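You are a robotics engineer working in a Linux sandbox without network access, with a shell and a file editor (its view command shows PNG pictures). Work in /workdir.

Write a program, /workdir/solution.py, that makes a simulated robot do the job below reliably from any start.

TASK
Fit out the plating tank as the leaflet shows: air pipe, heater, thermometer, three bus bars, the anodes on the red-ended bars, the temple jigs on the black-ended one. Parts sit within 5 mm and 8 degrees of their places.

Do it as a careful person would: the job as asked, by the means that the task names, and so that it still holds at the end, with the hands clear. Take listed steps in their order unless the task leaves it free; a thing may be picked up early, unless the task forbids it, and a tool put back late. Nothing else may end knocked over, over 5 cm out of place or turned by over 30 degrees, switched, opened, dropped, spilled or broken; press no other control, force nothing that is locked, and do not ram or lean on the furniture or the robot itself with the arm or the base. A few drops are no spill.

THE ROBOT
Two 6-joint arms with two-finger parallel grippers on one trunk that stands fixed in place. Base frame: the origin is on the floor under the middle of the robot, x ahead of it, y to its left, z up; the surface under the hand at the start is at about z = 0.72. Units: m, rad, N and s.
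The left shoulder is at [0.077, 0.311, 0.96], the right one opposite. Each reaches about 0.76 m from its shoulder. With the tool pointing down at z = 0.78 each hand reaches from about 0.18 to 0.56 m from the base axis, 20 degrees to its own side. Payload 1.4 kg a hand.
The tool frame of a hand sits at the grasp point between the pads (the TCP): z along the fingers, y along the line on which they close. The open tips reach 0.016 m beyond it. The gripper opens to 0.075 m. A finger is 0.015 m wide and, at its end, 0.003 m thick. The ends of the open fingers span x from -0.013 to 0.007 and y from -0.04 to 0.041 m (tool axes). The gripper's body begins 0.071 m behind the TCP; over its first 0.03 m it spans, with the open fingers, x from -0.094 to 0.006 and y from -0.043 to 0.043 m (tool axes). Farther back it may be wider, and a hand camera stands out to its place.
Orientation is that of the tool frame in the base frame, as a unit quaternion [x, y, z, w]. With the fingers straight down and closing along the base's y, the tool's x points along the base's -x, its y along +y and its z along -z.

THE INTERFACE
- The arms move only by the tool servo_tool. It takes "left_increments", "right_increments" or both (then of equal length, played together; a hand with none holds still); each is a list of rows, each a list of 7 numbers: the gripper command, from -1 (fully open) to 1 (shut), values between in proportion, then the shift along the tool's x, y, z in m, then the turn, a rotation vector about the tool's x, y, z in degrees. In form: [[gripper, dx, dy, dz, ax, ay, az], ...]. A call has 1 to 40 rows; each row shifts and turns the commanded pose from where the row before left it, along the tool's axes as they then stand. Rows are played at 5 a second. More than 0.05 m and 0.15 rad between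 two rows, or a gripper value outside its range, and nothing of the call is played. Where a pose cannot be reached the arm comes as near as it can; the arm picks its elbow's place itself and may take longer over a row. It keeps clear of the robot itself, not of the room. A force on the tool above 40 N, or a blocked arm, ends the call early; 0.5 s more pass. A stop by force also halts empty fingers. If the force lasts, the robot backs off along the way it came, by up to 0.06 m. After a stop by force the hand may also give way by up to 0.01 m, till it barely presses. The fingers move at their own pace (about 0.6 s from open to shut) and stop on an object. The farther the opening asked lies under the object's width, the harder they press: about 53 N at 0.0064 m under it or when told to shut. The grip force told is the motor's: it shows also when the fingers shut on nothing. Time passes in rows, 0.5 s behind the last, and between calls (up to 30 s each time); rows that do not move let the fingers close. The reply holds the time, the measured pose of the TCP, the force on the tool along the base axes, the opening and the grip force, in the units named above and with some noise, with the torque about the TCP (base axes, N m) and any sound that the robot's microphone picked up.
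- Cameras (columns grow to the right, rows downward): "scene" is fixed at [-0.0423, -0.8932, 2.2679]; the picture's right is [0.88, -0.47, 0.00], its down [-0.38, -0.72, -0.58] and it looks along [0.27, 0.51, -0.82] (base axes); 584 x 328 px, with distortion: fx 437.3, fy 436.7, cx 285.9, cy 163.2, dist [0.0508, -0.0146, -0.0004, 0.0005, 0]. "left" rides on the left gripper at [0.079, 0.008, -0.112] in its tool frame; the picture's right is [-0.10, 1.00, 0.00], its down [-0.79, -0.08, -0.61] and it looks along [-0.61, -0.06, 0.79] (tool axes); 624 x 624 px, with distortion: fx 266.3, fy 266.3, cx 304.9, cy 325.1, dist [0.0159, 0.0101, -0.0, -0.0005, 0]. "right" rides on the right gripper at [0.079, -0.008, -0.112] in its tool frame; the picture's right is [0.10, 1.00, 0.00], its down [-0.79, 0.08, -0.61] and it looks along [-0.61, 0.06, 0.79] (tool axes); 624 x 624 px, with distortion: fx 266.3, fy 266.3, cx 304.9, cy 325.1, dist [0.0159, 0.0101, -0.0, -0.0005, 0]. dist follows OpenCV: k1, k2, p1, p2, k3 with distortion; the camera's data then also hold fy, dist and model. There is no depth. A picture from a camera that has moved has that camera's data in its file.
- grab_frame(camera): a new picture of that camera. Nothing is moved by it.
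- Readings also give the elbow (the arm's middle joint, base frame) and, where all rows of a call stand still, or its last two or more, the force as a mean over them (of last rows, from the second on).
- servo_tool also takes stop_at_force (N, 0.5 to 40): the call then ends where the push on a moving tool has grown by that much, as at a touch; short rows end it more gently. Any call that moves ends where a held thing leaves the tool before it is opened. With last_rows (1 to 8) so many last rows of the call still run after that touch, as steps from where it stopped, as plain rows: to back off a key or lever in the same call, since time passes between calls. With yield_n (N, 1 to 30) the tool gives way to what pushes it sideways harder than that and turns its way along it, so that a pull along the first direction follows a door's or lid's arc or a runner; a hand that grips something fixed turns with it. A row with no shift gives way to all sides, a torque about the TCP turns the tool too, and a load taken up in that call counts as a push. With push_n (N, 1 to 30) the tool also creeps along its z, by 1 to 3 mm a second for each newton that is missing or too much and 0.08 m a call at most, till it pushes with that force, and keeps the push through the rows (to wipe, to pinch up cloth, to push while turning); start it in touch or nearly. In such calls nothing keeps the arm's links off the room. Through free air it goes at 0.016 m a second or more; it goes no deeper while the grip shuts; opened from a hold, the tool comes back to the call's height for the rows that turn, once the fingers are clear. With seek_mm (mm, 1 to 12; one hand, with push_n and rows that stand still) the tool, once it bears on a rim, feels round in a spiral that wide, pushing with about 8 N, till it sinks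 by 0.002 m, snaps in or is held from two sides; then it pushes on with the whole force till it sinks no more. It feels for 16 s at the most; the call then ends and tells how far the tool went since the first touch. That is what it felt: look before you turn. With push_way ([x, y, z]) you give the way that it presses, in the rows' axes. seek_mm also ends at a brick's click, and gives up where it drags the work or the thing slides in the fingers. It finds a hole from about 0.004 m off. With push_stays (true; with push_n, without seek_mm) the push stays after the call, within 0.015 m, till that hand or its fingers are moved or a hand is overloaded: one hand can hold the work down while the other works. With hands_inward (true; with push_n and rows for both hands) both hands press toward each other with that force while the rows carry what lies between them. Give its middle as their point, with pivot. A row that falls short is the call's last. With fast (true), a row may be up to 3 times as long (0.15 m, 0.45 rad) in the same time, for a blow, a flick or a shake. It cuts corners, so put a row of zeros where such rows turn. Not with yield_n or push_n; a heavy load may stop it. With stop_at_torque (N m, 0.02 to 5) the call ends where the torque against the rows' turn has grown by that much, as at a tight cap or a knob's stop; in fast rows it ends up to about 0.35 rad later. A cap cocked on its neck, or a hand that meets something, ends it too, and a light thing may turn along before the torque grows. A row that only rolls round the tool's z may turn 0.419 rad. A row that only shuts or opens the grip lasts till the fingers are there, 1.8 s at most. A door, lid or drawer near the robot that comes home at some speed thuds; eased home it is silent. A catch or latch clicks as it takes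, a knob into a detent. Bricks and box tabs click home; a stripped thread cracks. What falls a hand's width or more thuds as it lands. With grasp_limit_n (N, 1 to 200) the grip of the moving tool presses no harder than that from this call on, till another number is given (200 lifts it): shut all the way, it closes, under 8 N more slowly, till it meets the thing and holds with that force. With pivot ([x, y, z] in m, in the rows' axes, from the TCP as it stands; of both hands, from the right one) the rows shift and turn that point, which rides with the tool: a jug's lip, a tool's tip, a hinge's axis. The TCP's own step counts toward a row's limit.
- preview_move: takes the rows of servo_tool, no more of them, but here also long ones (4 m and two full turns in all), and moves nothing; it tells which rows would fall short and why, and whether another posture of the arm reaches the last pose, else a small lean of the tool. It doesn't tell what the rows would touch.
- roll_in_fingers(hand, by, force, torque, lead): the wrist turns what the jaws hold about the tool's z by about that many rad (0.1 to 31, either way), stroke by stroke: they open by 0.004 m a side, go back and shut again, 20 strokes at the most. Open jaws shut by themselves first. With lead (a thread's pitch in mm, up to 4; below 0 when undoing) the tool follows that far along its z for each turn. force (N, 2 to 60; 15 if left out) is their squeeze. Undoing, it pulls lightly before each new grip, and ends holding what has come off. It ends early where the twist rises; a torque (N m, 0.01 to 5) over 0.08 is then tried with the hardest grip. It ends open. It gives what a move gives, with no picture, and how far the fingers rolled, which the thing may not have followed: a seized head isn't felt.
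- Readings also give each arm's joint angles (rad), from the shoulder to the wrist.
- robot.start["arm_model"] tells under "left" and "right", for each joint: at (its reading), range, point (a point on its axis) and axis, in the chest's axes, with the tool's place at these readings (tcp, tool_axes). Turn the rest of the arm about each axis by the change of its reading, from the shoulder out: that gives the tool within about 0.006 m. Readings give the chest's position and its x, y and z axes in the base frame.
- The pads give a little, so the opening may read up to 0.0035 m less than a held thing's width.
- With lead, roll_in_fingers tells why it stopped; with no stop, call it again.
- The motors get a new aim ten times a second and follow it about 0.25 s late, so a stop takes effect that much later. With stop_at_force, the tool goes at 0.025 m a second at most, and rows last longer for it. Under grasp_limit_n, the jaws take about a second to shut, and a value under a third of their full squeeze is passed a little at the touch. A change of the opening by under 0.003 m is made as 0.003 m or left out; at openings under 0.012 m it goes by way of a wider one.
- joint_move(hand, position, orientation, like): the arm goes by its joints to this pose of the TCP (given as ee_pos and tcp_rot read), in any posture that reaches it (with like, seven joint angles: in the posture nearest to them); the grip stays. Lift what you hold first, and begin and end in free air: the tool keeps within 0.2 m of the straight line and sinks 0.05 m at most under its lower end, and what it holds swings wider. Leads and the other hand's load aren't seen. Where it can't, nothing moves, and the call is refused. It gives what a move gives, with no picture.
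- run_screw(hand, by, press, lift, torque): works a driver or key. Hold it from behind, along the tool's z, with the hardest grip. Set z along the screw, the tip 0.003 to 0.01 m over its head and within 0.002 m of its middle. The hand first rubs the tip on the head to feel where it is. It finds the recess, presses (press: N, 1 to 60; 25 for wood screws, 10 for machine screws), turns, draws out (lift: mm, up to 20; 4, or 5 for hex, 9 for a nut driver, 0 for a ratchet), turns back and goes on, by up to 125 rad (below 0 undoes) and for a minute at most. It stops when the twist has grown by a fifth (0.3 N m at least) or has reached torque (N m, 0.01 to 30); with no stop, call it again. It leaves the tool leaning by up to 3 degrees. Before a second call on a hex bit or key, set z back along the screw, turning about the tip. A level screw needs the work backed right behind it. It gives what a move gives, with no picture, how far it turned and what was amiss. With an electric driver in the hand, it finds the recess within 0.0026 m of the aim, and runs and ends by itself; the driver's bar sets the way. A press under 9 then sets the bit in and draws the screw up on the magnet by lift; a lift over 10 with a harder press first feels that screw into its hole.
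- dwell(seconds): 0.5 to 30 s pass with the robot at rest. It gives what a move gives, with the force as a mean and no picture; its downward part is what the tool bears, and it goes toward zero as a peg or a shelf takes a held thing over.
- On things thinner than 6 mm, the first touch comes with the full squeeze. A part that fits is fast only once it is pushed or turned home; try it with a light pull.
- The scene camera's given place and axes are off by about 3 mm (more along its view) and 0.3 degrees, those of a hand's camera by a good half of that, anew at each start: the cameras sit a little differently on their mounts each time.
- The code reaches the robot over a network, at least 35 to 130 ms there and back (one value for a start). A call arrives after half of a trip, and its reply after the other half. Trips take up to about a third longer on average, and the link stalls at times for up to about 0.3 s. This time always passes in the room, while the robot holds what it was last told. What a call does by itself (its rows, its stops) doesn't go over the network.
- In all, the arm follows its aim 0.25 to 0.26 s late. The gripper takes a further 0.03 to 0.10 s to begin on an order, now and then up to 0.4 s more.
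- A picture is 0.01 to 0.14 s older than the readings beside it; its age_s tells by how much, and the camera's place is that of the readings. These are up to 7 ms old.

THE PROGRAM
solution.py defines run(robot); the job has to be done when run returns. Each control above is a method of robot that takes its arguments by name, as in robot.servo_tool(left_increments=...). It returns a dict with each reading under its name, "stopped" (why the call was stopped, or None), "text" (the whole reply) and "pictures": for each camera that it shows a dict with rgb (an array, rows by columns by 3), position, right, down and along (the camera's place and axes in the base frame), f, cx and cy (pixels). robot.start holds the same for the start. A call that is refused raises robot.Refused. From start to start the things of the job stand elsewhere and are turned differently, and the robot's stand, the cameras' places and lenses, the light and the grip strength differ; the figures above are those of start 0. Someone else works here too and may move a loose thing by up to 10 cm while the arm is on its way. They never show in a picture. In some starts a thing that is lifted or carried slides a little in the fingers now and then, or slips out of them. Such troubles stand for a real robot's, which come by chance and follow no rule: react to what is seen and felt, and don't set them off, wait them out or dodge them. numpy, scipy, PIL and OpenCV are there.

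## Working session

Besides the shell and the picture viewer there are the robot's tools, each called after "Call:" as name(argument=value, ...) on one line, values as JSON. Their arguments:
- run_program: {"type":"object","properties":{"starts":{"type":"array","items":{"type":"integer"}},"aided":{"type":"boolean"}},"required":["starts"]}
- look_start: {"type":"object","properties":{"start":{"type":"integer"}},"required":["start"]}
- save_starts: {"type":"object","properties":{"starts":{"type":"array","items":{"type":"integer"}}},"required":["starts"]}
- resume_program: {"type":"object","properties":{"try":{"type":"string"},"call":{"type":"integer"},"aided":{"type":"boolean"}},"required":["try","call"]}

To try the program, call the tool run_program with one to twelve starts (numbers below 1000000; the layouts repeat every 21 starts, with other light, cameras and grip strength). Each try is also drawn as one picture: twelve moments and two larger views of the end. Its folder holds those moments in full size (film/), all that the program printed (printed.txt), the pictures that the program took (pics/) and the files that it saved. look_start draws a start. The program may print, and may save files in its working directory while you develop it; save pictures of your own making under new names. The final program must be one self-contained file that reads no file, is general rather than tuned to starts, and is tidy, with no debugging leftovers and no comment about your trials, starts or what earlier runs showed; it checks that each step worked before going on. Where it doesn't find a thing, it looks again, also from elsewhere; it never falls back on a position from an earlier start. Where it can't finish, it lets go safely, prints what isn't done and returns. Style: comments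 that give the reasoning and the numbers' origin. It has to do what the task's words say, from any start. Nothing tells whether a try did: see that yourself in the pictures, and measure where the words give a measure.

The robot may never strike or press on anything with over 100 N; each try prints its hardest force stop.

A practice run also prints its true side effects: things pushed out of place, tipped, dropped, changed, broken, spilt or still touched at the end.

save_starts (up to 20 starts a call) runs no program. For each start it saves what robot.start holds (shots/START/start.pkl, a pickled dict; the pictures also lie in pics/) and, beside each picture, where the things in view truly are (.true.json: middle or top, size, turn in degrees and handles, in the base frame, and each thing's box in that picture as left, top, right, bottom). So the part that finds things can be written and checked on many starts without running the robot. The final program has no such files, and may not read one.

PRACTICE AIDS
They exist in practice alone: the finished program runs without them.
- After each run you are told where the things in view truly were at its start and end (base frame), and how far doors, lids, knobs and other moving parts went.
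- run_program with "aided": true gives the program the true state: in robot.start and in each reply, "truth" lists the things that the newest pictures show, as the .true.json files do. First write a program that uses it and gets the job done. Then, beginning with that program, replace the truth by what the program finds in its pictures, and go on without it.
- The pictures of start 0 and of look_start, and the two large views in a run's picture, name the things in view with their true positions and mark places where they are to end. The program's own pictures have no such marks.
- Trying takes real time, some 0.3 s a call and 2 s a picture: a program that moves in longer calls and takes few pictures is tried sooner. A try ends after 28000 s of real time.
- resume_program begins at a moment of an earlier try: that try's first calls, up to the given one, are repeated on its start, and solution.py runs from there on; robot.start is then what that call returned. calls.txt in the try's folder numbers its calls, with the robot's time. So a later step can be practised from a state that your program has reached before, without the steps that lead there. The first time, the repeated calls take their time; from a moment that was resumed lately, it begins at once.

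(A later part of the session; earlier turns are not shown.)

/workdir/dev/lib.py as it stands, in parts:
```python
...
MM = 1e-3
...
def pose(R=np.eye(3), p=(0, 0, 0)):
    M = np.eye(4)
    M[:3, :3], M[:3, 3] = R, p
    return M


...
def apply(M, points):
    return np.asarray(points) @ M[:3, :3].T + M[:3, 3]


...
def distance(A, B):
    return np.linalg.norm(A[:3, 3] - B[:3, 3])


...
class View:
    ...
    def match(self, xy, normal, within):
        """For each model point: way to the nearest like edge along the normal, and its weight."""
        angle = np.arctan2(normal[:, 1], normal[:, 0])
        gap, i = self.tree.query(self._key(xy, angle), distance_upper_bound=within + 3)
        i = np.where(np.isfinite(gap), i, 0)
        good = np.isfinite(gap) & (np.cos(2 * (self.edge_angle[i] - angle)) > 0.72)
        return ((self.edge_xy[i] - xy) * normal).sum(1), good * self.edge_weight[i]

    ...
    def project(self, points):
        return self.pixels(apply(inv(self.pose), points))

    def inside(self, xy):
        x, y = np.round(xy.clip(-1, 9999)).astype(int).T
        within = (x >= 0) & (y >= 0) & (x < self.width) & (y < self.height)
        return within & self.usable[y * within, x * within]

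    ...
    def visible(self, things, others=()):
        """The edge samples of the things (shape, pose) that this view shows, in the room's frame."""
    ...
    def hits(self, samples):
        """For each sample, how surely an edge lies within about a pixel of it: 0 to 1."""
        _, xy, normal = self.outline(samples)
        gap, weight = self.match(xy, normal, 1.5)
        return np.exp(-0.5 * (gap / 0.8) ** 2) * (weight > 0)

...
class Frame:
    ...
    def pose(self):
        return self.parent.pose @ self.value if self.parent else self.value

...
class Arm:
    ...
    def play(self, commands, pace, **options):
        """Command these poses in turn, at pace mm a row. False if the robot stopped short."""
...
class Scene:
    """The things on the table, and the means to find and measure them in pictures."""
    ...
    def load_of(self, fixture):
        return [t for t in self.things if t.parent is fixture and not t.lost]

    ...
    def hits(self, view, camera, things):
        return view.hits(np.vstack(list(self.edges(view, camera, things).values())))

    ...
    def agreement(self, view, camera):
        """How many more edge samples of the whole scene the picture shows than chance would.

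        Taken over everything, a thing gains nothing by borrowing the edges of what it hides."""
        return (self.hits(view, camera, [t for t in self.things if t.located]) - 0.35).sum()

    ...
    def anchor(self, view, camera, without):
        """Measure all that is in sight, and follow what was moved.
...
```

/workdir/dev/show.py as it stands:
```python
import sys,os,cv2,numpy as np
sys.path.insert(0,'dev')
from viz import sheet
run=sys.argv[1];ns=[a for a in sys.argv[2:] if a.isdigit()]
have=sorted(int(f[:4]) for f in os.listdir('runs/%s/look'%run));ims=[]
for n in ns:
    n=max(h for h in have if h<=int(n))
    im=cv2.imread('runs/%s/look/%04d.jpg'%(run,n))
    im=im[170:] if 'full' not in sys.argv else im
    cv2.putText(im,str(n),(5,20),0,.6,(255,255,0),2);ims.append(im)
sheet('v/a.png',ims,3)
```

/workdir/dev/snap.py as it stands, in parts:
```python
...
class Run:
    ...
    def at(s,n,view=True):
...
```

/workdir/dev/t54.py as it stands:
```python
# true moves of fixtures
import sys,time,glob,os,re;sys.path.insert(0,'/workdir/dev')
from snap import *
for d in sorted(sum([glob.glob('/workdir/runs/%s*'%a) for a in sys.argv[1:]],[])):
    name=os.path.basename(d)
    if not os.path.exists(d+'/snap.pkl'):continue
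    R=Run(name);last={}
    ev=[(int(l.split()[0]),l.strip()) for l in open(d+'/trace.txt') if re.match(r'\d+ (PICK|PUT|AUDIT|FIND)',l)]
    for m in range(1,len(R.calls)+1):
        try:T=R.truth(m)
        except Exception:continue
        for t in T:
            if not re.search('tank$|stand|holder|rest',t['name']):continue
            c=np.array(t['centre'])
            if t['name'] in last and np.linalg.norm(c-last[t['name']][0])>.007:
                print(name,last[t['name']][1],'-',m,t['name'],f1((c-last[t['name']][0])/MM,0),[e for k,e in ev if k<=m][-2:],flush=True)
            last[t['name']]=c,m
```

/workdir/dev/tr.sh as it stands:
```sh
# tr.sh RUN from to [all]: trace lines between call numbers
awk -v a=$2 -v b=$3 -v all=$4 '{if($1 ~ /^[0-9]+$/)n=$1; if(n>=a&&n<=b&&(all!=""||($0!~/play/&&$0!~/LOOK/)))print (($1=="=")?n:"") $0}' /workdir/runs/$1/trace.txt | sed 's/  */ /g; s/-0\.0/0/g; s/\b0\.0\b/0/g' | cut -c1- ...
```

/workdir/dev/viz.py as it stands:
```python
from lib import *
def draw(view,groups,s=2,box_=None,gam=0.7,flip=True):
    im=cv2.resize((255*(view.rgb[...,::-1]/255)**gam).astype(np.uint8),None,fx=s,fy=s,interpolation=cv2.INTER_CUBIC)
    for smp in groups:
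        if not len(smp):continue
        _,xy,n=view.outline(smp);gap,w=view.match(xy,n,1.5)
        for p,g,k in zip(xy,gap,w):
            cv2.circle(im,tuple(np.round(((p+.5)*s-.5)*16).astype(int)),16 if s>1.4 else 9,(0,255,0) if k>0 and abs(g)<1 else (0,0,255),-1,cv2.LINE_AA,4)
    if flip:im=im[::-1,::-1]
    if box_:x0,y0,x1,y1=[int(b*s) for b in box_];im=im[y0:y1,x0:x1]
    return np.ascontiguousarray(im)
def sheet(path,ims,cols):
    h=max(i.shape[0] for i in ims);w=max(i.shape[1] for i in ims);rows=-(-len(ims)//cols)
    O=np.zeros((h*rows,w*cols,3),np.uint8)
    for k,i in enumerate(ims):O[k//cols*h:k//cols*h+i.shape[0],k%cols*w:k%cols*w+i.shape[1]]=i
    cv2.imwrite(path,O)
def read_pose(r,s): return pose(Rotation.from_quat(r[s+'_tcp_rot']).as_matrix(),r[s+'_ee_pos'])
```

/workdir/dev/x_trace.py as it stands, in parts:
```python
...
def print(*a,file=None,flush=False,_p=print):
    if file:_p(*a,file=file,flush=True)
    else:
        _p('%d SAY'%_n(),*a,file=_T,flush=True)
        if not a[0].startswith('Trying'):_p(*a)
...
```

```bash
cd /workdir && bash dev/tr.sh 027_start64 1045 1145 all | cut -c1-200; python3 dev/show.py 027_start64 1057 1062 1080 1100 1136 1140 full
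```

```text
 1045 r play1 at [523 -125 897] miss [2.6 0.3 1.4] [0.4 -0.6 0] trim [-3.3 0.3 -0.9] F [1 1 -3] w 33.5 
 1046 r play1 at [522 -126 906] miss [1.4 -0.3 1.1] [0.4 -0.7 0] trim [-4.3 0.2 -1.5] F [3 1 -2] w 33.5 
 1047 r play1 at [521 -125 914] miss [0.9 0.2 0.8] [0.4 -0.7 0] trim [-4.9 0.3 -1.9] F [0 -1 -4] w 33.5 
 1049 LOOK r tank 0.77 anode 0.70 jig s 0.68
1049 = anode 0.58 seat[-0.5 0.5 0.2][-4.4 0 0.1] sd[0.3 0.4 0.3] grip[-0.6 0.8 35.9][5.3 0.8 -0.2] true[-0.5 -0.6 -0.1] tilt 5
 1050 r play1 at [520 -124 922] miss [0.4 0.9 0.7] [0.3 -0.4 0.2] trim [-4.6 0.1 -2.3] F [1 0 -3] w 33.5 
 1051 r play1 at [521 -125 927] miss [1.1 0.3 -0.5] [0.4 -0.8 0.2] trim [-4.8 -0.3 -2.6] F [1 1 -4] w 33.5 
 1052 r play1 at [520 -124 934] miss [0.4 0.9 0] [0.5 -0.9 0.2] trim [-5.3 -0.5 -2.4] F [-1 -1 -4] w 33.5 
1052 PICK anode left az 90 tilt 49 lean 0
 1053 r play21 at [320 -427 1037] miss [1.4 -0.4 0.6] [0.4 0.3 -0.3] trim [0 0 0] F [3 -1 2] w 33.5 
 1054 l play26 at [567 208 937] miss [-2.1 1.9 -3.6] [0.3 0.9 -0.1] trim [0 0 0] F [-6 2 0] w 33.5 
 1056 LOOK l tank 0.79 anode 0.78
1056 = anode 0.73 grip[-3.1 -7.2 67.2][-0.7 0.2 0.2] true[0.5 -1.0 0.2] tilt 5
 1057 l play1 at [565 206 904] miss [-4.2 1.6 -2.9] [0.3 1.1 0.2] trim [0 0 0] F [0 0 2] w 33.5 
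 1059 LOOK l tank 0.78 anode 0.78
1059 = anode 0.67 grip[-1.1 -4.2 36.0][-0.1 0 0.3] true[0.5 -1.0 0.2] tilt 5
 1060 l play1 at [571 206 902] miss [1.5 1.0 0] [0 0 0.4] trim [0.4 -0.5 0.7] F [-7 2 1] w 33.5 
 1061 l play1 at [572 205 900] miss [2.5 0.7 2.0] [-0.1 -0.2 0.2] trim [-0.2 -0.9 0.7] F [-1 -0 3] w 33.5 
 1062 l play1 at [570 205 894] miss [1.0 0.2 1.4] [-0.1 -0.3 0.2] trim [-1.2 -1.2 -0.1] F [-0 1 3] w 33.5 
 1063 l play1 at [570 205 889] miss [0.6 -0.3 0.5] [-0.1 -0.3 0.1] trim [-1.7 -1.2 -0.7] F [-0 1 2] w 33.5 
 1064 l play1 at [569 205 884] miss [0.2 0.1 1.0] [-0.1 -0.5 0.2] trim [-1.9 -1.1 -0.9] F [0 0 2] w 33.5 
 1065 l play1 at [569 205 879] miss [0.4 0.2 0.8] [-0.1 -0.4 0.2] trim [-2.1 -1.2 -1.3] F [-0 -0 3] w 33.5 
 1066 l play1 at [569 205 874] miss [0.1 0.4 0.5] [-0.1 -0.4 0.2] trim [-2.2 -1.2 -1.7] F [0 -0 3] w 33.5 
 1067 l play1 at [570 205 869] miss [0.8 0.5 -0.1] [-0.1 -0.4 0.2] trim [-2.3 -1.4 -1.9] F [-1 -0 3] w 33.5 
 1069 LOOK l tank 0.71 anode 0.71
1069 = anode 0.71 grip[-0.5 2.3 -0.2][0.1 0.2 0.6] true[0.8 -0.9 0.3] tilt 5
 1070 l play1 at [566 205 867] miss [-1.5 -0.5 -2.1] [-0.1 -0.2 0.1] trim [-2.8 -1.6 -1.5] F [8 -2 -2] w 33.5 
 1071 l play1 at [568 205 868] miss [0.1 -0.7 -1.1] [-0.2 -0.7 0.1] trim [-2.2 -1.4 -0.7] F [4 -1 -3] w 33.5 
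 1072 l play1 at [569 204 870] miss [1.2 -1.1 0.5] [-0.6 -0.7 -0.2] trim [-2.3 -1.1 -0.3] F [0 -0 -4] w 33.5 
 1073 l play1 at [568 204 868] miss [-0.2 -1.9 -0.7] [-0.5 -0.6 -0.4] trim [-2.8 -0.6 -0.5] F [5 -0 -2] w 33.5 
 1074 l play1 at [569 204 870] miss [1.2 -1.4 1.2] [-0.3 -0.8 -0.2] trim [-2.7 0.2 -0.3] F [-0 -0 -3] w 33.5 
 1075 l play2 at [569 205 870] miss [1.4 -0.2 1.4] [-0.3 -0.7 -0.2] trim [-2.7 0.2 -0.3] F [-2 -1 -0] w 17.5 
 1077 LOOK l tank 0.69 anode 0.74
1077 = anode 0.72 grip[0.2 1.4 -0.6][0.7 -0.6 -0.3] true[0.9 -0.6 0.1] tilt 5
 1078 l play1 at [567 206 872] miss [-1.8 0.6 -1.6] [0.1 -0.1 -0.2] trim [-3.4 0.2 -0.6] F [10 -2 0] w 17.5 
 1079 l play1 at [567 206 872] miss [-1.9 0.7 -4.0] [0.2 0.5 -0.2] trim [-2.7 0 0] F [9 -2 -2] w 17.5 
 1080 l play1 at [567 206 872] miss [-1.9 0.4 -3.8] [0.2 0.3 -0.2] trim [-1.8 -0.3 1.2] F [8 -2 -2] w 17.5 
 1081 l play1 at [566 205 873] miss [-2.1 -0.5 -3.2] [0.3 0.4 -0.3] trim [-1.0 -0.6 2.4] F [0 -1 -5] w 17.5 
 1082 l play1 at [566 205 873] miss [-2.5 -0.6 -2.8] [0.3 0.8 -0.4] trim [-0.1 -0.4 3.6] F [-1 0 -4] w 17.5 
 1083 l play1 at [565 206 875] miss [-3.4 0.2 -4.5] [0.4 2.0 -0.3] trim [1.1 -0.3 4.7] F [9 -2 -9] w 17.5 
 1084 l play1 at [564 206 875] miss [-4.1 0.7 -4.6] [0.7 2.3 -0.2] trim [2.3 -0.4 5.9] F [-2 0 -10] w 17.5 
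 1085 l play1 at [564 206 875] miss [-4.4 0.6 -4.1] [0.7 2.6 -0.2] trim [3.5 -0.9 7.1] F [-2 -0 -10] w 17.5 
 1086 l play1 at [564 206 876] miss [-4.1 0.5 -3.6] [0.7 2.8 -0.3] trim [4.7 -1.3 8.3] F [-3 0 -11] w 17.5 
 1087 l play1 at [564 206 877] miss [-3.9 0.3 -6.0] [0.8 3.6 -0.3] trim [5.9 -1.6 9.5] F [0 0 -11] w 17.5 
 1088 l play1 at [564 205 877] miss [-3.8 0.2 -5.8] [0.8 3.6 -0.3] trim [7.1 -1.9 10.0] F [0 -1 -11] w 17.5 
 1089 l play1 at [565 206 879] miss [-2.6 0.3 -4.2] [1.0 3.6 -0.4] trim [8.3 -2.2 10.0] F [-6 0 -9] w 17.5 
 1090 l play1 at [565 206 879] miss [-2.6 0.3 -4.1] [1.0 3.6 -0.4] trim [9.5 -2.6 10.0] F [-5 1 -9] w 17.5 
 1091 l play1 at [565 205 880] miss [-2.3 -0.3 -6.6] [1.2 4.3 -0.5] trim [10.0 -2.9 10.0] F [9 -1 -8] w 17.5 
 1092 l play1 at [564 204 879] miss [-2.8 -0.8 -6.6] [1.2 4.3 -0.6] trim [10.0 -3.1 10.0] F [5 -1 -8] w 17.5 
 1093 l play1 at [564 204 879] miss [-2.8 -0.9 -6.6] [1.2 4.2 -0.6] trim [10.0 -3.0 10.0] F [6 0 -9] w 17.5 
 1094 l play1 at [564 204 880] miss [-2.8 -0.9 -6.5] [1.2 4.1 -0.6] trim [10.0 -2.9 10.0] F [5 -0 -9] w 17.5 
 1095 l play1 at [566 204 883] miss [-1.7 -1.0 -6.4] [1.2 4.1 -0.6] trim [10.0 -2.8 10.0] F [0 1 -11] w 17.5 
 1096 l play1 at [566 204 883] miss [-1.7 -0.7 -6.2] [1.2 4.3 -0.5] trim [10.0 -2.7 10.0] F [1 1 -11] w 17.5 
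 1097 l play1 at [566 204 883] miss [-1.7 -0.7 -6.1] [1.2 4.3 -0.5] trim [10.0 -2.7 10.0] F [-0 -0 -11] w 17.5 
 1098 l play1 at [566 204 884] miss [-1.7 -0.7 -5.9] [1.2 4.3 -0.5] trim [10.0 -2.7 10.0] F [2 1 -11] w 17.5 
 1099 l play1 at [566 205 885] miss [-2.0 -0.2 -7.6] [1.2 4.3 -0.5] trim [10.0 -2.6 10.0] F [0 0 -12] w 17.5 
 1100 l play1 at [566 204 886] miss [-2.2 -0.9 -6.9] [1.3 4.3 -0.4] trim [10.0 -2.8 10.0] F [1 0 -12] w 17.5 
 1101 l play1 at [566 204 886] miss [-2.2 -0.4 -6.8] [1.3 4.2 -0.4] trim [10.0 -2.7 10.0] F [2 -0 -11] w 17.5 
 1102 l play1 at [566 204 886] miss [-2.0 -0.6 -6.5] [1.3 4.2 -0.4] trim [10.0 -2.9 10.0] F [-2 -0 -11] w 17.5 
 1103 l play1 at [566 204 888] miss [-1.7 -1.2 -7.7] [1.3 4.4 -0.4] trim [10.0 -2.9 10.0] F [1 0 -12] w 17.5 
 1104 l play1 at [566 204 889] miss [-1.7 -1.1 -7.4] [1.3 4.4 -0.4] trim [10.0 -2.7 10.0] F [2 -0 -12] w 17.5 
 1105 l play1 at [566 203 889] miss [-1.7 -1.2 -7.3] [1.2 4.4 -0.5] trim [10.0 -2.5 10.0] F [1 -0 -13] w 17.5 
 1106 l play1 at [567 204 890] miss [-1.5 -0.4 -6.0] [1.2 4.2 -0.5] trim [10.0 -2.3 10.0] F [4 -1 -10] w 17.5 
 1107 l play1 at [566 204 900] miss [-2.3 -0.2 -7.2] [1.2 4.3 -0.5] trim [10.0 -2.4 10.0] F [1 1 -12] w 17.5 
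 1108 l play1 at [566 204 900] miss [-2.4 -0.2 -7.0] [1.2 4.2 -0.5] trim [10.0 -2.6 10.0] F [1 -0 -12] w 17.5 
 1109 l play1 at [566 204 901] miss [-1.9 -0.3 -6.4] [1.3 4.2 -0.5] trim [10.0 -2.7 10.0] F [-3 1 -10] w 17.5 
 1110 l play1 at [566 204 902] miss [-2.1 -0.8 -6.0] [1.4 4.2 -0.6] trim [10.0 -2.9 10.0] F [5 -1 -11] w 17.5 
 1111 l play1 at [567 204 912] miss [-1.4 -0.3 -7.1] [1.4 4.2 -0.6] trim [10.0 -2.9 10.0] F [0 1 -13] w 17.5 
 1112 l play1 at [567 204 912] miss [-1.5 -0.3 -7.0] [1.4 4.2 -0.6] trim [10.0 -3.0 10.0] F [0 -1 -12] w 17.5 
 1113 l play1 at [566 203 912] miss [-1.9 -1.1 -6.9] [1.4 4.4 -0.6] trim [10.0 -3.2 10.0] F [-2 1 -11] w 17.5 
 1114 l play1 at [566 204 912] miss [-1.8 -0.8 -6.7] [1.4 4.4 -0.6] trim [10.0 -3.1 10.0] F [1 1 -11] w 17.5 
 1115 l play1 at [567 203 923] miss [-1.4 -1.0 -7.8] [1.3 4.4 -0.7] trim [10.0 -3.1 10.0] F [0 -0 -12] w 17.5 
 1116 l play1 at [566 204 922] miss [-2.1 -0.8 -8.1] [1.4 4.5 -0.6] trim [10.0 -2.9 10.0] F [-1 0 -13] w 17.5 
 1117 l play1 at [566 203 923] miss [-1.9 -1.0 -7.8] [1.4 4.5 -0.6] trim [10.0 -2.9 10.0] F [-2 1 -12] w 17.5 
 1118 l play1 at [567 204 923] miss [-1.6 -0.7 -7.4] [1.4 4.4 -0.6] trim [10.0 -2.8 10.0] F [0 0 -11] w 17.5 
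 1119 l play1 at [567 203 934] miss [-1.2 -1.1 -7.7] [1.3 4.2 -0.6] trim [10.0 -2.8 10.0] F [0 0 -14] w 17.5 
 1120 l play1 at [566 203 934] miss [-2.1 -1.0 -8.1] [1.4 4.5 -0.6] trim [10.0 -2.7 10.0] F [0 1 -12] w 17.5 
 1121 l play1 at [566 203 934] miss [-2.1 -0.9 -7.9] [1.4 4.4 -0.6] trim [10.0 -2.6 10.0] F [1 -1 -13] w 17.5 
 1122 l play1 at [566 203 934] miss [-2.0 -0.9 -7.7] [1.4 4.4 -0.6] trim [10.0 -2.5 10.0] F [1 -0 -12] w 17.5 
 1123 l play1 at [569 204 946] miss [0.2 -0.6 -7.2] [1.4 4.2 -0.6] trim [10.0 -2.5 10.0] F [1 -1 -13] w 17.5 
 1124 l play1 at [568 204 946] miss [-0.6 -0.4 -7.8] [1.4 4.5 -0.6] trim [10.0 -2.5 10.0] F [1 0 -12] w 17.5 
 1125 l play1 at [568 203 946] miss [-0.7 -0.9 -7.5] [1.4 4.5 -0.6] trim [10.0 -2.7 10.0] F [2 -0 -12] w 17.5 
 1126 l play1 at [568 203 946] miss [-0.7 -0.9 -7.3] [1.4 4.5 -0.6] trim [10.0 -2.6 10.0] F [2 -0 -12] w 17.5 
 1127 l play1 at [568 204 956] miss [-1.0 -0.1 -9.0] [1.3 4.4 -0.4] trim [10.0 -2.6 10.0] F [1 0 -12] w 17.5 
 1128 l play1 at [567 204 956] miss [-1.8 -0.4 -8.6] [1.4 4.5 -0.5] trim [10.0 -2.8 10.0] F [1 1 -13] w 17.5 
 1129 l play1 at [567 204 956] miss [-1.8 -0.4 -8.4] [1.4 4.5 -0.5] trim [10.0 -2.9 10.0] F [1 -0 -12] w 17.5 
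 1130 l play1 at [567 203 956] miss [-1.8 -0.9 -8.3] [1.4 4.5 -0.5] trim [10.0 -3.1 10.0] F [0 0 -12] w 17.5 
 1131 l play1 at [568 203 968] miss [-0.6 -1.6 -8.6] [1.4 4.4 -0.5] trim [10.0 -3.0 10.0] F [1 0 -12] w 17.5 
 1132 l play1 at [567 203 967] miss [-1.4 -1.3 -9.0] [1.4 4.5 -0.6] trim [10.0 -2.7 10.0] F [1 1 -12] w 17.5 
 1133 l play1 at [568 203 968] miss [-1.1 -0.6 -8.5] [1.4 4.5 -0.5] trim [10.0 -2.5 10.0] F [-0 0 -12] w 17.5 
 1134 l play1 at [568 203 968] miss [-1.1 -0.6 -8.3] [1.4 4.4 -0.5] trim [10.0 -2.5 10.0] F [0 1 -13] w 17.5 
 1136 LOOK l tank 0.66 anode 0.04
1136 = anode 0.46 grip[0.1 1.3 -1.0][0.8 -0.4 -0.2] true[1.7 -1.1 -0.7] tilt 5
1136 PUT anode tank u -51 v -49 lean 0
 1137 l play26 at [494 -46 998] miss [-1.2 -0.6 -2.7] [0.1 0.8 -0.5] trim [0 0 0] F [0 -1 2] w 17.5 
 1139 LOOK l tank 0.78 anode 0.91
1139 = anode 0.68 seat[0.3 1.9 120.9][-0.2 -0.1 -0.3] sd[0.2 0.6 0.3] grip[0.1 1.1 -1.1][0.4 -0.3 -0.2] true[0.7 -0.8 -0.8] tilt 0
 1140 l play1 at [498 -45 994] miss [2.3 0.3 -1.0] [-0.2 0.2 0] trim [0.8 0.3 1.2] F [-6 9 -5] w 17.5 
 1141 l play1 at [496 -45 991] miss [1.0 -0.1 -0.9] [-0.1 0.5 0] trim [-0.1 0.2 1.6] F [4 -5 1] w 17.5 
 1142 l play1 at [496 -45 988] miss [0.5 0.2 -0.1] [0.1 0.6 0.1] trim [-0.4 0.2 1.9] F [4 -5 1] w 17.5 
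 1143 l play1 at [495 -46 984] miss [-0.4 -0.3 -1.4] [0.3 0.9 0] trim [-0.5 0.1 2.0] F [6 -7 1] w 17.5 
 1145 LOOK l tank 0.80 anode 0.91
1145 = anode 0.72 seat[-0.3 2.6 107.3][-0.7 0.4 0.2] sd[0.2 0.5 0.2] grip[0.1 1.2 -1.2][0.3 -0.3 -0.3] true[0.5 -0.8 -0.2] tilt 1
```

View /workdir/v/a.png

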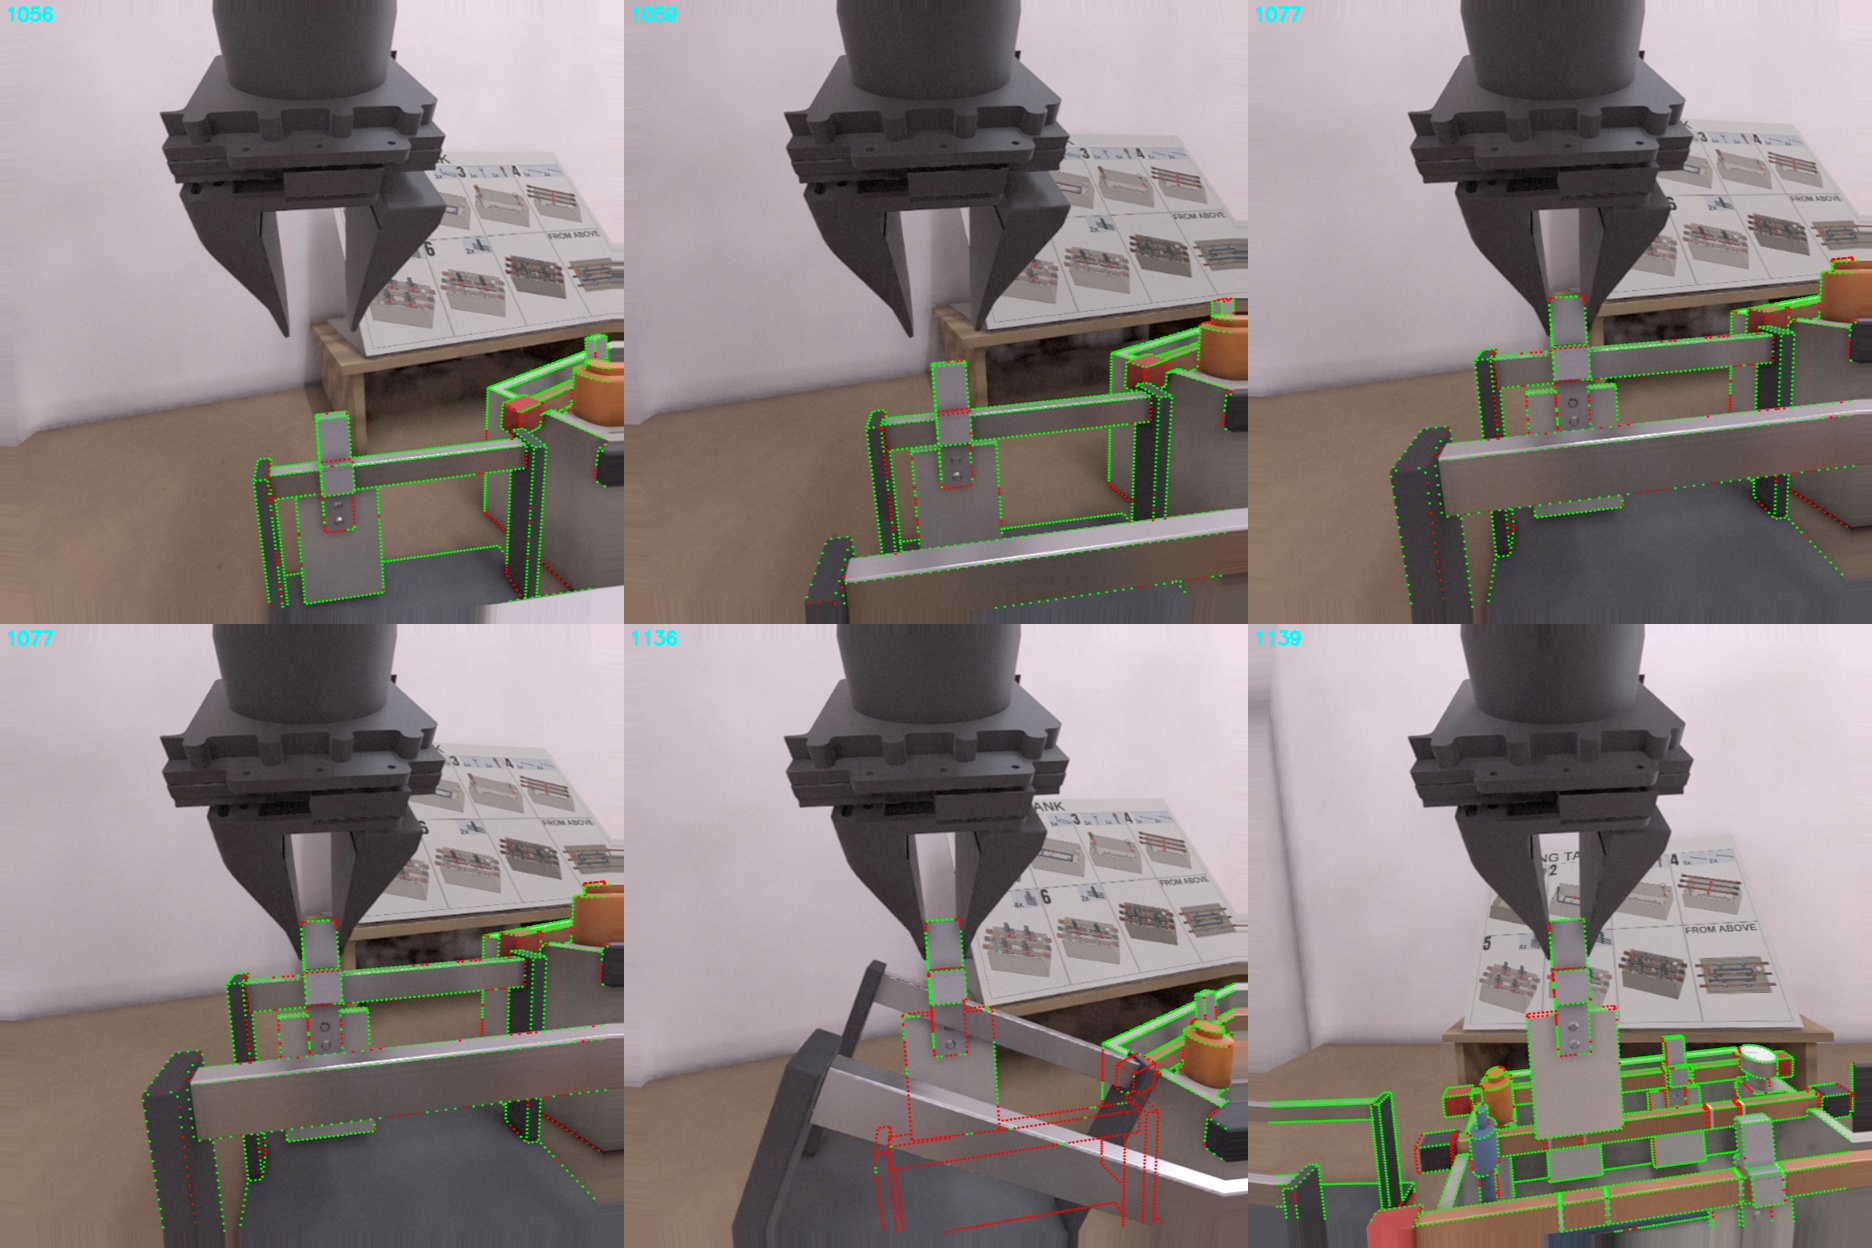

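```bash
cd /workdir && cat > dev/t55.py <<'EOF'
# lifts: worst lag and pull between the grasp and the PUT line
import sys,glob,os,re,numpy as np
rows=[]
for d in sorted(sum([glob.glob('/workdir/runs/%s*'%a) for a in sys.argv[1:]],[])):
    name=os.path.basename(d);cur=None
    if not os.path.exists(d+'/trace.txt'):continue
    for l in open(d+'/trace.txt'):
        m=re.match(r'(\d+) PICK (.*) (left|right) az \S+ tilt (\S+)',l)
        if m:cur=dict(run=name,n=int(m[1]),part=m[2],side=m[3],tilt=m[4],L=[],closed=False);continue
        if cur and re.match(r'\d+ (PUT|SAY|FIND)',l):
            if cur['L']:rows.append(cur)
            cur=None
        m=re.match(r'\s+(\d+) . play(\d+) at \[(.*?)\] miss \[(.*?)\] \[(.*?)\] trim \[(.*?)\] F \[(.*?)\] w (\S+)',l)
        if m and cur:
            if m[2]=='2' and not cur['closed']:cur['closed']=True;continue
            if cur['closed']:cur['L'].append([float(x) for k in (3,4,5,6,7) for x in m[k].split()])
for part in sorted({r['part'] for r in rows}):
    R=[r for r in rows if r['part']==part]
    for r in R:
        L=np.array(r['L']);r['pull']=L[:,14].min();r['lag']=L[:,5].min();r['k']=len(L);r['trim']=L[:,11].max();r['pitch']=np.abs(L[:,6:8]).max()
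        r['sag']=(L[:,5]-L[:,11]).min();r['dsag']=r['sag']+L[0,11]
    print(part,len(R),*['%s %s'%(k,np.percentile([r[k] for r in R],[0,2,10,50,90,100]).round(1)) for k in ('pull','lag','dsag','k')],sep='\n    ')
    for r in sorted(R,key=lambda r:r['dsag'])[:8]:print('        ',r['run'],r['n'],r['side'],r['tilt'],'pull',r['pull'],'lag',r['lag'],'dsag %.1f'%r['dsag'],'steps',r['k'],'pitch',r['pitch'])
EOF
python3 dev/t55.py 021 022 023 024 025 026 027
```

```text
air pipe
    54
    pull [-6.  -6.  -5.7 -5.  -4.  -4. ]
    lag [-5.5 -4.9 -4.4 -2.4  0.1  0.8]
    dsag [-7.7 -6.7 -5.6 -3.   0.6  2.1]
    k [4. 4. 4. 4. 7. 7.]
         023_start46 18 right 49 pull -6.0 lag -5.5 dsag -7.7 steps 7 pitch 1.4
         026_start62 18 right 43 pull -5.0 lag -4.9 dsag -6.7 steps 7 pitch 0.6
         027_start64 18 right 40 pull -5.0 lag -4.8 dsag -6.0 steps 6 pitch 0.9
         021_start39 18 right 43 pull -5.0 lag -4.5 dsag -5.8 steps 7 pitch 1.2
         026_start63 18 right 46 pull -5.0 lag -4.4 dsag -5.8 steps 7 pitch 1.5
         026_start57 18 right 49 pull -5.0 lag -4.6 dsag -5.6 steps 7 pitch 0.9
         025_start50 18 right 43 pull -5.0 lag -3.5 dsag -5.5 steps 7 pitch 0.9
         027_start77 18 right 40 pull -5.0 lag -4.3 dsag -5.4 steps 7 pitch 1.1
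anode
    326
    pull [-14.  -8.  -7.  -7.  -6.   2.]
    lag [-9.  -4.8 -3.8 -2.2 -1.4  1.4]
    dsag [-22.   -8.6  -7.1  -4.8  -2.9   1.4]
    k [ 1.  12.5 15.  15.  17.  57. ]
         023_start23 612 right 55 pull -7.0 lag -7.2 dsag -22.0 steps 35 pitch 3.9
         027_start64 1052 left 49 pull -14.0 lag -9.0 dsag -19.6 steps 57 pitch 4.5
         023_start49 793 right 52 pull -11.0 lag -5.8 dsag -16.1 steps 26 pitch 3.6
         023_start23 502 right 55 pull -6.0 lag -3.8 dsag -9.9 steps 19 pitch 1.4
         026_start59 600 right 46 pull -6.0 lag -3.6 dsag -9.7 steps 16 pitch 1.0
         021_start41 638 right 46 pull -7.0 lag -4.0 dsag -8.8 steps 18 pitch 1.6
         021_start24 769 left 52 pull -7.0 lag -2.9 dsag -8.6 steps 15 pitch 1.3
         026_start57 773 left 52 pull -7.0 lag -3.9 dsag -8.5 steps 17 pitch 1.4
bus bar
    160
    pull [-8. -8. -8. -7. -7. -6.]
    lag [-3.9 -3.1 -2.6 -1.8 -1.1 -0.4]
    dsag [-8.3 -5.1 -3.9 -2.5 -1.5 -0.7]
    k [6. 6. 6. 6. 7. 7.]
         021_start34 279 right 31 pull -7.0 lag -3.9 dsag -8.3 steps 7 pitch 2.1
         026_start54 273 right 25 pull -7.0 lag -3.5 dsag -5.5 steps 6 pitch 1.5
         022_start34 500 right 31 pull -8.0 lag -2.4 dsag -5.2 steps 7 pitch 1.0
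         021_start24 276 right 25 pull -7.0 lag -2.7 dsag -5.1 steps 6 pitch 1.3
         024_start43 461 right 25 pull -8.0 lag -2.8 dsag -5.0 steps 6 pitch 2.5
         026_start62 279 right 28 pull -7.0 lag -3.1 dsag -5.0 steps 7 pitch 1.2
         027_start67 276 right 31 pull -8.0 lag -2.4 dsag -4.9 steps 6 pitch 1.2
         023_start55 385 right 31 pull -7.0 lag -2.7 dsag -4.8 steps 6 pitch 1.5
heater
    55
    pull [-7.  -6.9 -6.  -6.  -5.  -5. ]
    lag [-2.9 -2.4 -2.1 -1.4 -0.9 -0.4]
    dsag [-6.8 -5.3 -4.9 -2.7 -0.8  0. ]
    k [14. 14. 14. 14. 15. 15.]
         025_start44 95 right 46 pull -6.0 lag -2.9 dsag -6.8 steps 15 pitch 0.7
         022_start29 93 left 49 pull -6.0 lag -2.0 dsag -5.3 steps 14 pitch 1.2
         027_start69 91 left 46 pull -6.0 lag -2.1 dsag -5.0 steps 14 pitch 1.1
         021_start36 96 left 46 pull -6.0 lag -1.9 dsag -4.9 steps 14 pitch 0.7
         022_start31 90 left 52 pull -6.0 lag -2.2 dsag -4.9 steps 15 pitch 0.7
         027_start58 94 right 46 pull -5.0 lag -1.9 dsag -4.9 steps 15 pitch 0.4
         023_start23 94 right 46 pull -5.0 lag -2.4 dsag -4.8 steps 14 pitch 0.7
         026_start60 97 right 52 pull -6.0 lag -1.9 dsag -4.6 steps 14 pitch 0.5
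jig
    119
    pull [-6. -6. -6. -5. -4. -2.]
    lag [-9.1 -5.  -2.3 -1.5  0.   7.2]
    dsag [-8.9 -5.1 -3.5 -2.1  2.1  8.1]
    k [ 4.  4. 12. 15. 15. 36.]
         025_start50 2042 right 40 pull -6.0 lag -3.4 dsag -8.9 steps 36 pitch 3.9
         026_start53 1212 right 43 pull -6.0 lag -4.3 dsag -5.7 steps 16 pitch 0.6
         026_start51 1267 right 43 pull -5.0 lag -2.5 dsag -5.3 steps 15 pitch 0.7
         023_start23 1396 right 40 pull -6.0 lag -3.4 dsag -4.7 steps 31 pitch 1.4
         026_start63 1126 right 46 pull -5.0 lag -3.6 dsag -4.6 steps 16 pitch 0.5
         021_start32 1230 right 43 pull -6.0 lag -2.4 dsag -4.2 steps 15 pitch 0.5
         027_start69 1116 right 49 pull -5.0 lag -1.8 dsag -4.2 steps 15 pitch 1.0
         022_start22 1375 right 37 pull -5.0 lag -2.1 dsag -4.1 steps 15 pitch 0.6
jig stand
    7
    pull [-8. -8. -8. -4. -4. -4.]
    lag [-1.9 -1.9 -1.7 -1.3 -1.  -1. ]
    dsag [-2.3 -2.2 -1.9 -1.1 -0.4  0. ]
    k [ 9.   9.1  9.6 11.  12.  12. ]
         023_start55 314 right 25 pull -4.0 lag -1.1 dsag -2.3 steps 11 pitch 3.0
         024_start76 267 right 16 pull -8.0 lag -1.6 dsag -1.6 steps 12 pitch 1.4
         024_start66 244 right 25 pull -8.0 lag -1.3 dsag -1.3 steps 12 pitch 1.4
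         024_start70 300 right 25 pull -6.0 lag -1.9 dsag -1.1 steps 10 pitch 1.5
         023_start55 350 right 25 pull -4.0 lag -1.6 dsag -0.7 steps 11 pitch 1.7
         023_start55 281 right 25 pull -4.0 lag -1.0 dsag -0.6 steps 11 pitch 2.8
         023_start49 349 right 25 pull -4.0 lag -1.0 dsag 0.0 steps 9 pitch 1.7
thermometer
    57
    pull [-6. -6. -6. -5. -5. -4.]
    lag [-3.6 -3.5 -3.1 -2.  -1.4 -1.1]
    dsag [-9.  -7.6 -5.7 -3.4 -2.1  0.5]
    k [14. 14. 14. 15. 15. 30.]
         022_start42 181 right 49 pull -6.0 lag -3.6 dsag -9.0 steps 18 pitch 1.3
         027_start58 184 right 40 pull -6.0 lag -3.5 dsag -7.7 steps 15 pitch 1.0
         022_start34 186 right 37 pull -5.0 lag -3.0 dsag -6.9 steps 15 pitch 1.5
         021_start35 277 right 46 pull -5.0 lag -2.5 dsag -6.4 steps 15 pitch 0.7
         024_start70 157 right 46 pull -6.0 lag -2.4 dsag -5.8 steps 15 pitch 0.6
         026_start63 189 right 49 pull -5.0 lag -3.1 dsag -5.7 steps 15 pitch 0.4
         027_start72 191 right 46 pull -6.0 lag -1.8 dsag -5.7 steps 14 pitch 0.6
         024_start66 172 right 49 pull -5.0 lag -3.2 dsag -5.6 steps 15 pitch 0.4
```

```bash
cd /workdir && cat > dev/t56.py <<'EOF'
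# what the false follows looked like
import sys,time,glob,os,re;sys.path.insert(0,'/workdir/dev')
from snap import *
E='''022_start17 34;022_start34 182;022_start34 1147;022_start42 377;023_start23 1014;023_start46 176;023_start49 1705;023_start55 1095;024_start76 157;025_start44 868;025_start47 401;025_start48 121;025_start48 914;025_start48 2140;026_start51 1061;026_start57 389;026_start63 360;027_start58 34;027_start65 402;027_start67 175;027_start68 525;027_start69 95;027_start75 361;027_start77 436;027_start64 1139'''
old=Scene.follow
def follow(s,view,camera,thing,support):
    g=[thing]+s.load_of(thing);M=thing.pose;a=s.agreement(view,camera);N=len(s.hits(view,camera,g))
    def showing():
        pts=np.vstack([apply(t.pose,t.shape.samples[:,:3]) for t in g])
        return len(s.hits(view,camera,g))/max(1,len(view.visible([(t.shape,t.pose) for t in g])))*view.inside(view.project(pts)).mean()
    sh=showing();dist=np.linalg.norm(apply(M,thing.shape.centre)-camera.pose[:3,3])
    r=old(s,view,camera,thing,support)
    if distance(M,thing.pose)>.007:
        print(TAG,'%-13s'%thing.name,'jump %3.0f dist %.2f show %.2f->%.2f N %d->%d sup %.2f->%.2f gain/N %.2f'%(distance(M,thing.pose)/MM,dist,sh,showing(),N,len(s.hits(view,camera,g)),support,r,(s.agreement(view,camera)-a)/N),flush=True)
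    return r
Scene.follow=follow
for e in E.split(';'):
    name,n=e.split();n=int(n);R=Run(name);j,arm=R.at(n)
    ev=[l.strip() for l in open('/workdir/runs/%s/trace.txt'%name) if re.match(r'\d+ (PICK|PUT|AUDIT|FIND)',l) and int(l.split()[0])<n][-1]
    TAG='%-12s %4d %-28s'%(name,n,' '.join(ev.split()[1:5])[:28])
    j.scene.anchor(j.view,arm.camera,(arm.held,))
EOF
OMP_NUM_THREADS=1 python3 dev/t56.py; sed -i "s/'tank\$|stand|holder|rest'/sys.argv[0] and os.environ.get('RX','tank\$|stand|holder|rest')/" dev/t54.py; RX='air pipe' OMP_NUM_THREADS=1 python3 dev/t54.py 021 022 023 024 025 026 027 | awk '$4<30' | cut -c1-200 | head
```

```text
022_start34   182 PUT heater tank u            anode stand   jump  17 dist 0.22 show 0.08->0.06 N 197->149 sup 0.55->0.72 gain/N 0.07
022_start34  1147 PUT anode tank u             jig stand     jump  70 dist 0.36 show 0.57->0.17 N 1236->354 sup 0.54->0.64 gain/N -0.10
022_start42   377 PICK bus bar right           heater holder jump  59 dist 0.43 show 0.27->0.72 N 87->176 sup 0.54->0.68 gain/N 0.22
023_start23  1014 PICK anode left az           tank          jump 185 dist 0.35 show 0.02->0.04 N 66->87 sup 0.55->0.68 gain/N 0.23
023_start46   176 PUT heater tank u            anode stand   jump  70 dist 0.16 show 0.11->0.03 N 249->85 sup 0.52->0.69 gain/N -0.06
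023_start49  1705 PICK anode left az           tank          jump  58 dist 0.35 show 0.25->0.03 N 389->80 sup 0.38->0.58 gain/N 0.02
023_start55  1095 PUT anode tank u             jig stand     jump  70 dist 0.37 show 0.78->0.37 N 1673->770 sup 0.53->0.69 gain/N -0.03
024_start76   157 PUT heater tank u            anode stand   jump  23 dist 0.25 show 0.04->0.03 N 106->85 sup 0.59->0.70 gain/N 0.05
025_start44   868 FIND far left anode          anode stand   jump  19 dist 0.29 show 0.09->0.09 N 84->121 sup 0.28->0.58 gain/N 0.39
025_start47   401 PICK bus bar right           heater holder jump 146 dist 0.41 show 0.48->0.71 N 155->130 sup 0.60->0.71 gain/N 0.05
025_start48   121 PICK heater left az          jig stand     jump  94 dist 0.70 show 0.42->0.24 N 352->144 sup 0.61->0.79 gain/N -0.09
025_start48   914 FIND far left anode          anode stand   jump  85 dist 0.28 show 0.19->0.04 N 207->79 sup 0.51->0.64 gain/N -0.05
025_start48  2140 FIND right jig               anode stand   jump  98 dist 0.34 show 0.15->0.08 N 213->137 sup 0.57->0.68 gain/N -0.00
026_start51  1061 PUT anode tank u             jig stand     jump  69 dist 0.31 show 0.37->0.15 N 744->409 sup 0.59->0.72 gain/N -0.04
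026_start57   389 PICK bus bar right           heater holder jump  14 dist 0.39 show 0.61->0.85 N 174->226 sup 0.61->0.72 gain/N 0.21
026_start63   360 PICK bus bar right           heater holder jump 157 dist 0.43 show 0.28->0.70 N 88->201 sup 0.58->0.71 gain/N 0.36
027_start58    34 PICK air pipe right          heater holder jump   9 dist 0.64 show 0.52->0.72 N 152->147 sup 0.51->0.63 gain/N 0.11
027_start65   402 PUT bus bar tank             heater holder jump  73 dist 0.49 show 0.43->0.60 N 102->117 sup 0.57->0.71 gain/N 0.20
027_start67   175 PUT heater tank u            anode stand   jump  71 dist 0.16 show 0.11->0.03 N 216->83 sup 0.61->0.74 gain/N -0.11
027_start68   525 PICK anode left az           jig stand     jump 145 dist 0.63 show 0.15->0.23 N 114->133 sup 0.41->0.56 gain/N 0.40
027_start69    95 PICK heater left az          jig stand     jump  85 dist 0.72 show 0.50->0.30 N 442->168 sup 0.59->0.71 gain/N -0.11
027_start75   361 PICK bus bar right           heater holder jump 139 dist 0.40 show 0.32->0.69 N 92->205 sup 0.53->0.69 gain/N 0.33
027_start77   436 PICK bus bar right           heater holder jump 152 dist 0.42 show 0.21->0.53 N 70->165 sup 0.61->0.71 gain/N 0.20
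027_start64  1139 PUT anode tank u             anode stand   jump  50 dist 0.36 show 0.41->0.33 N 461->369 sup 0.07->0.91 gain/N 0.72
```

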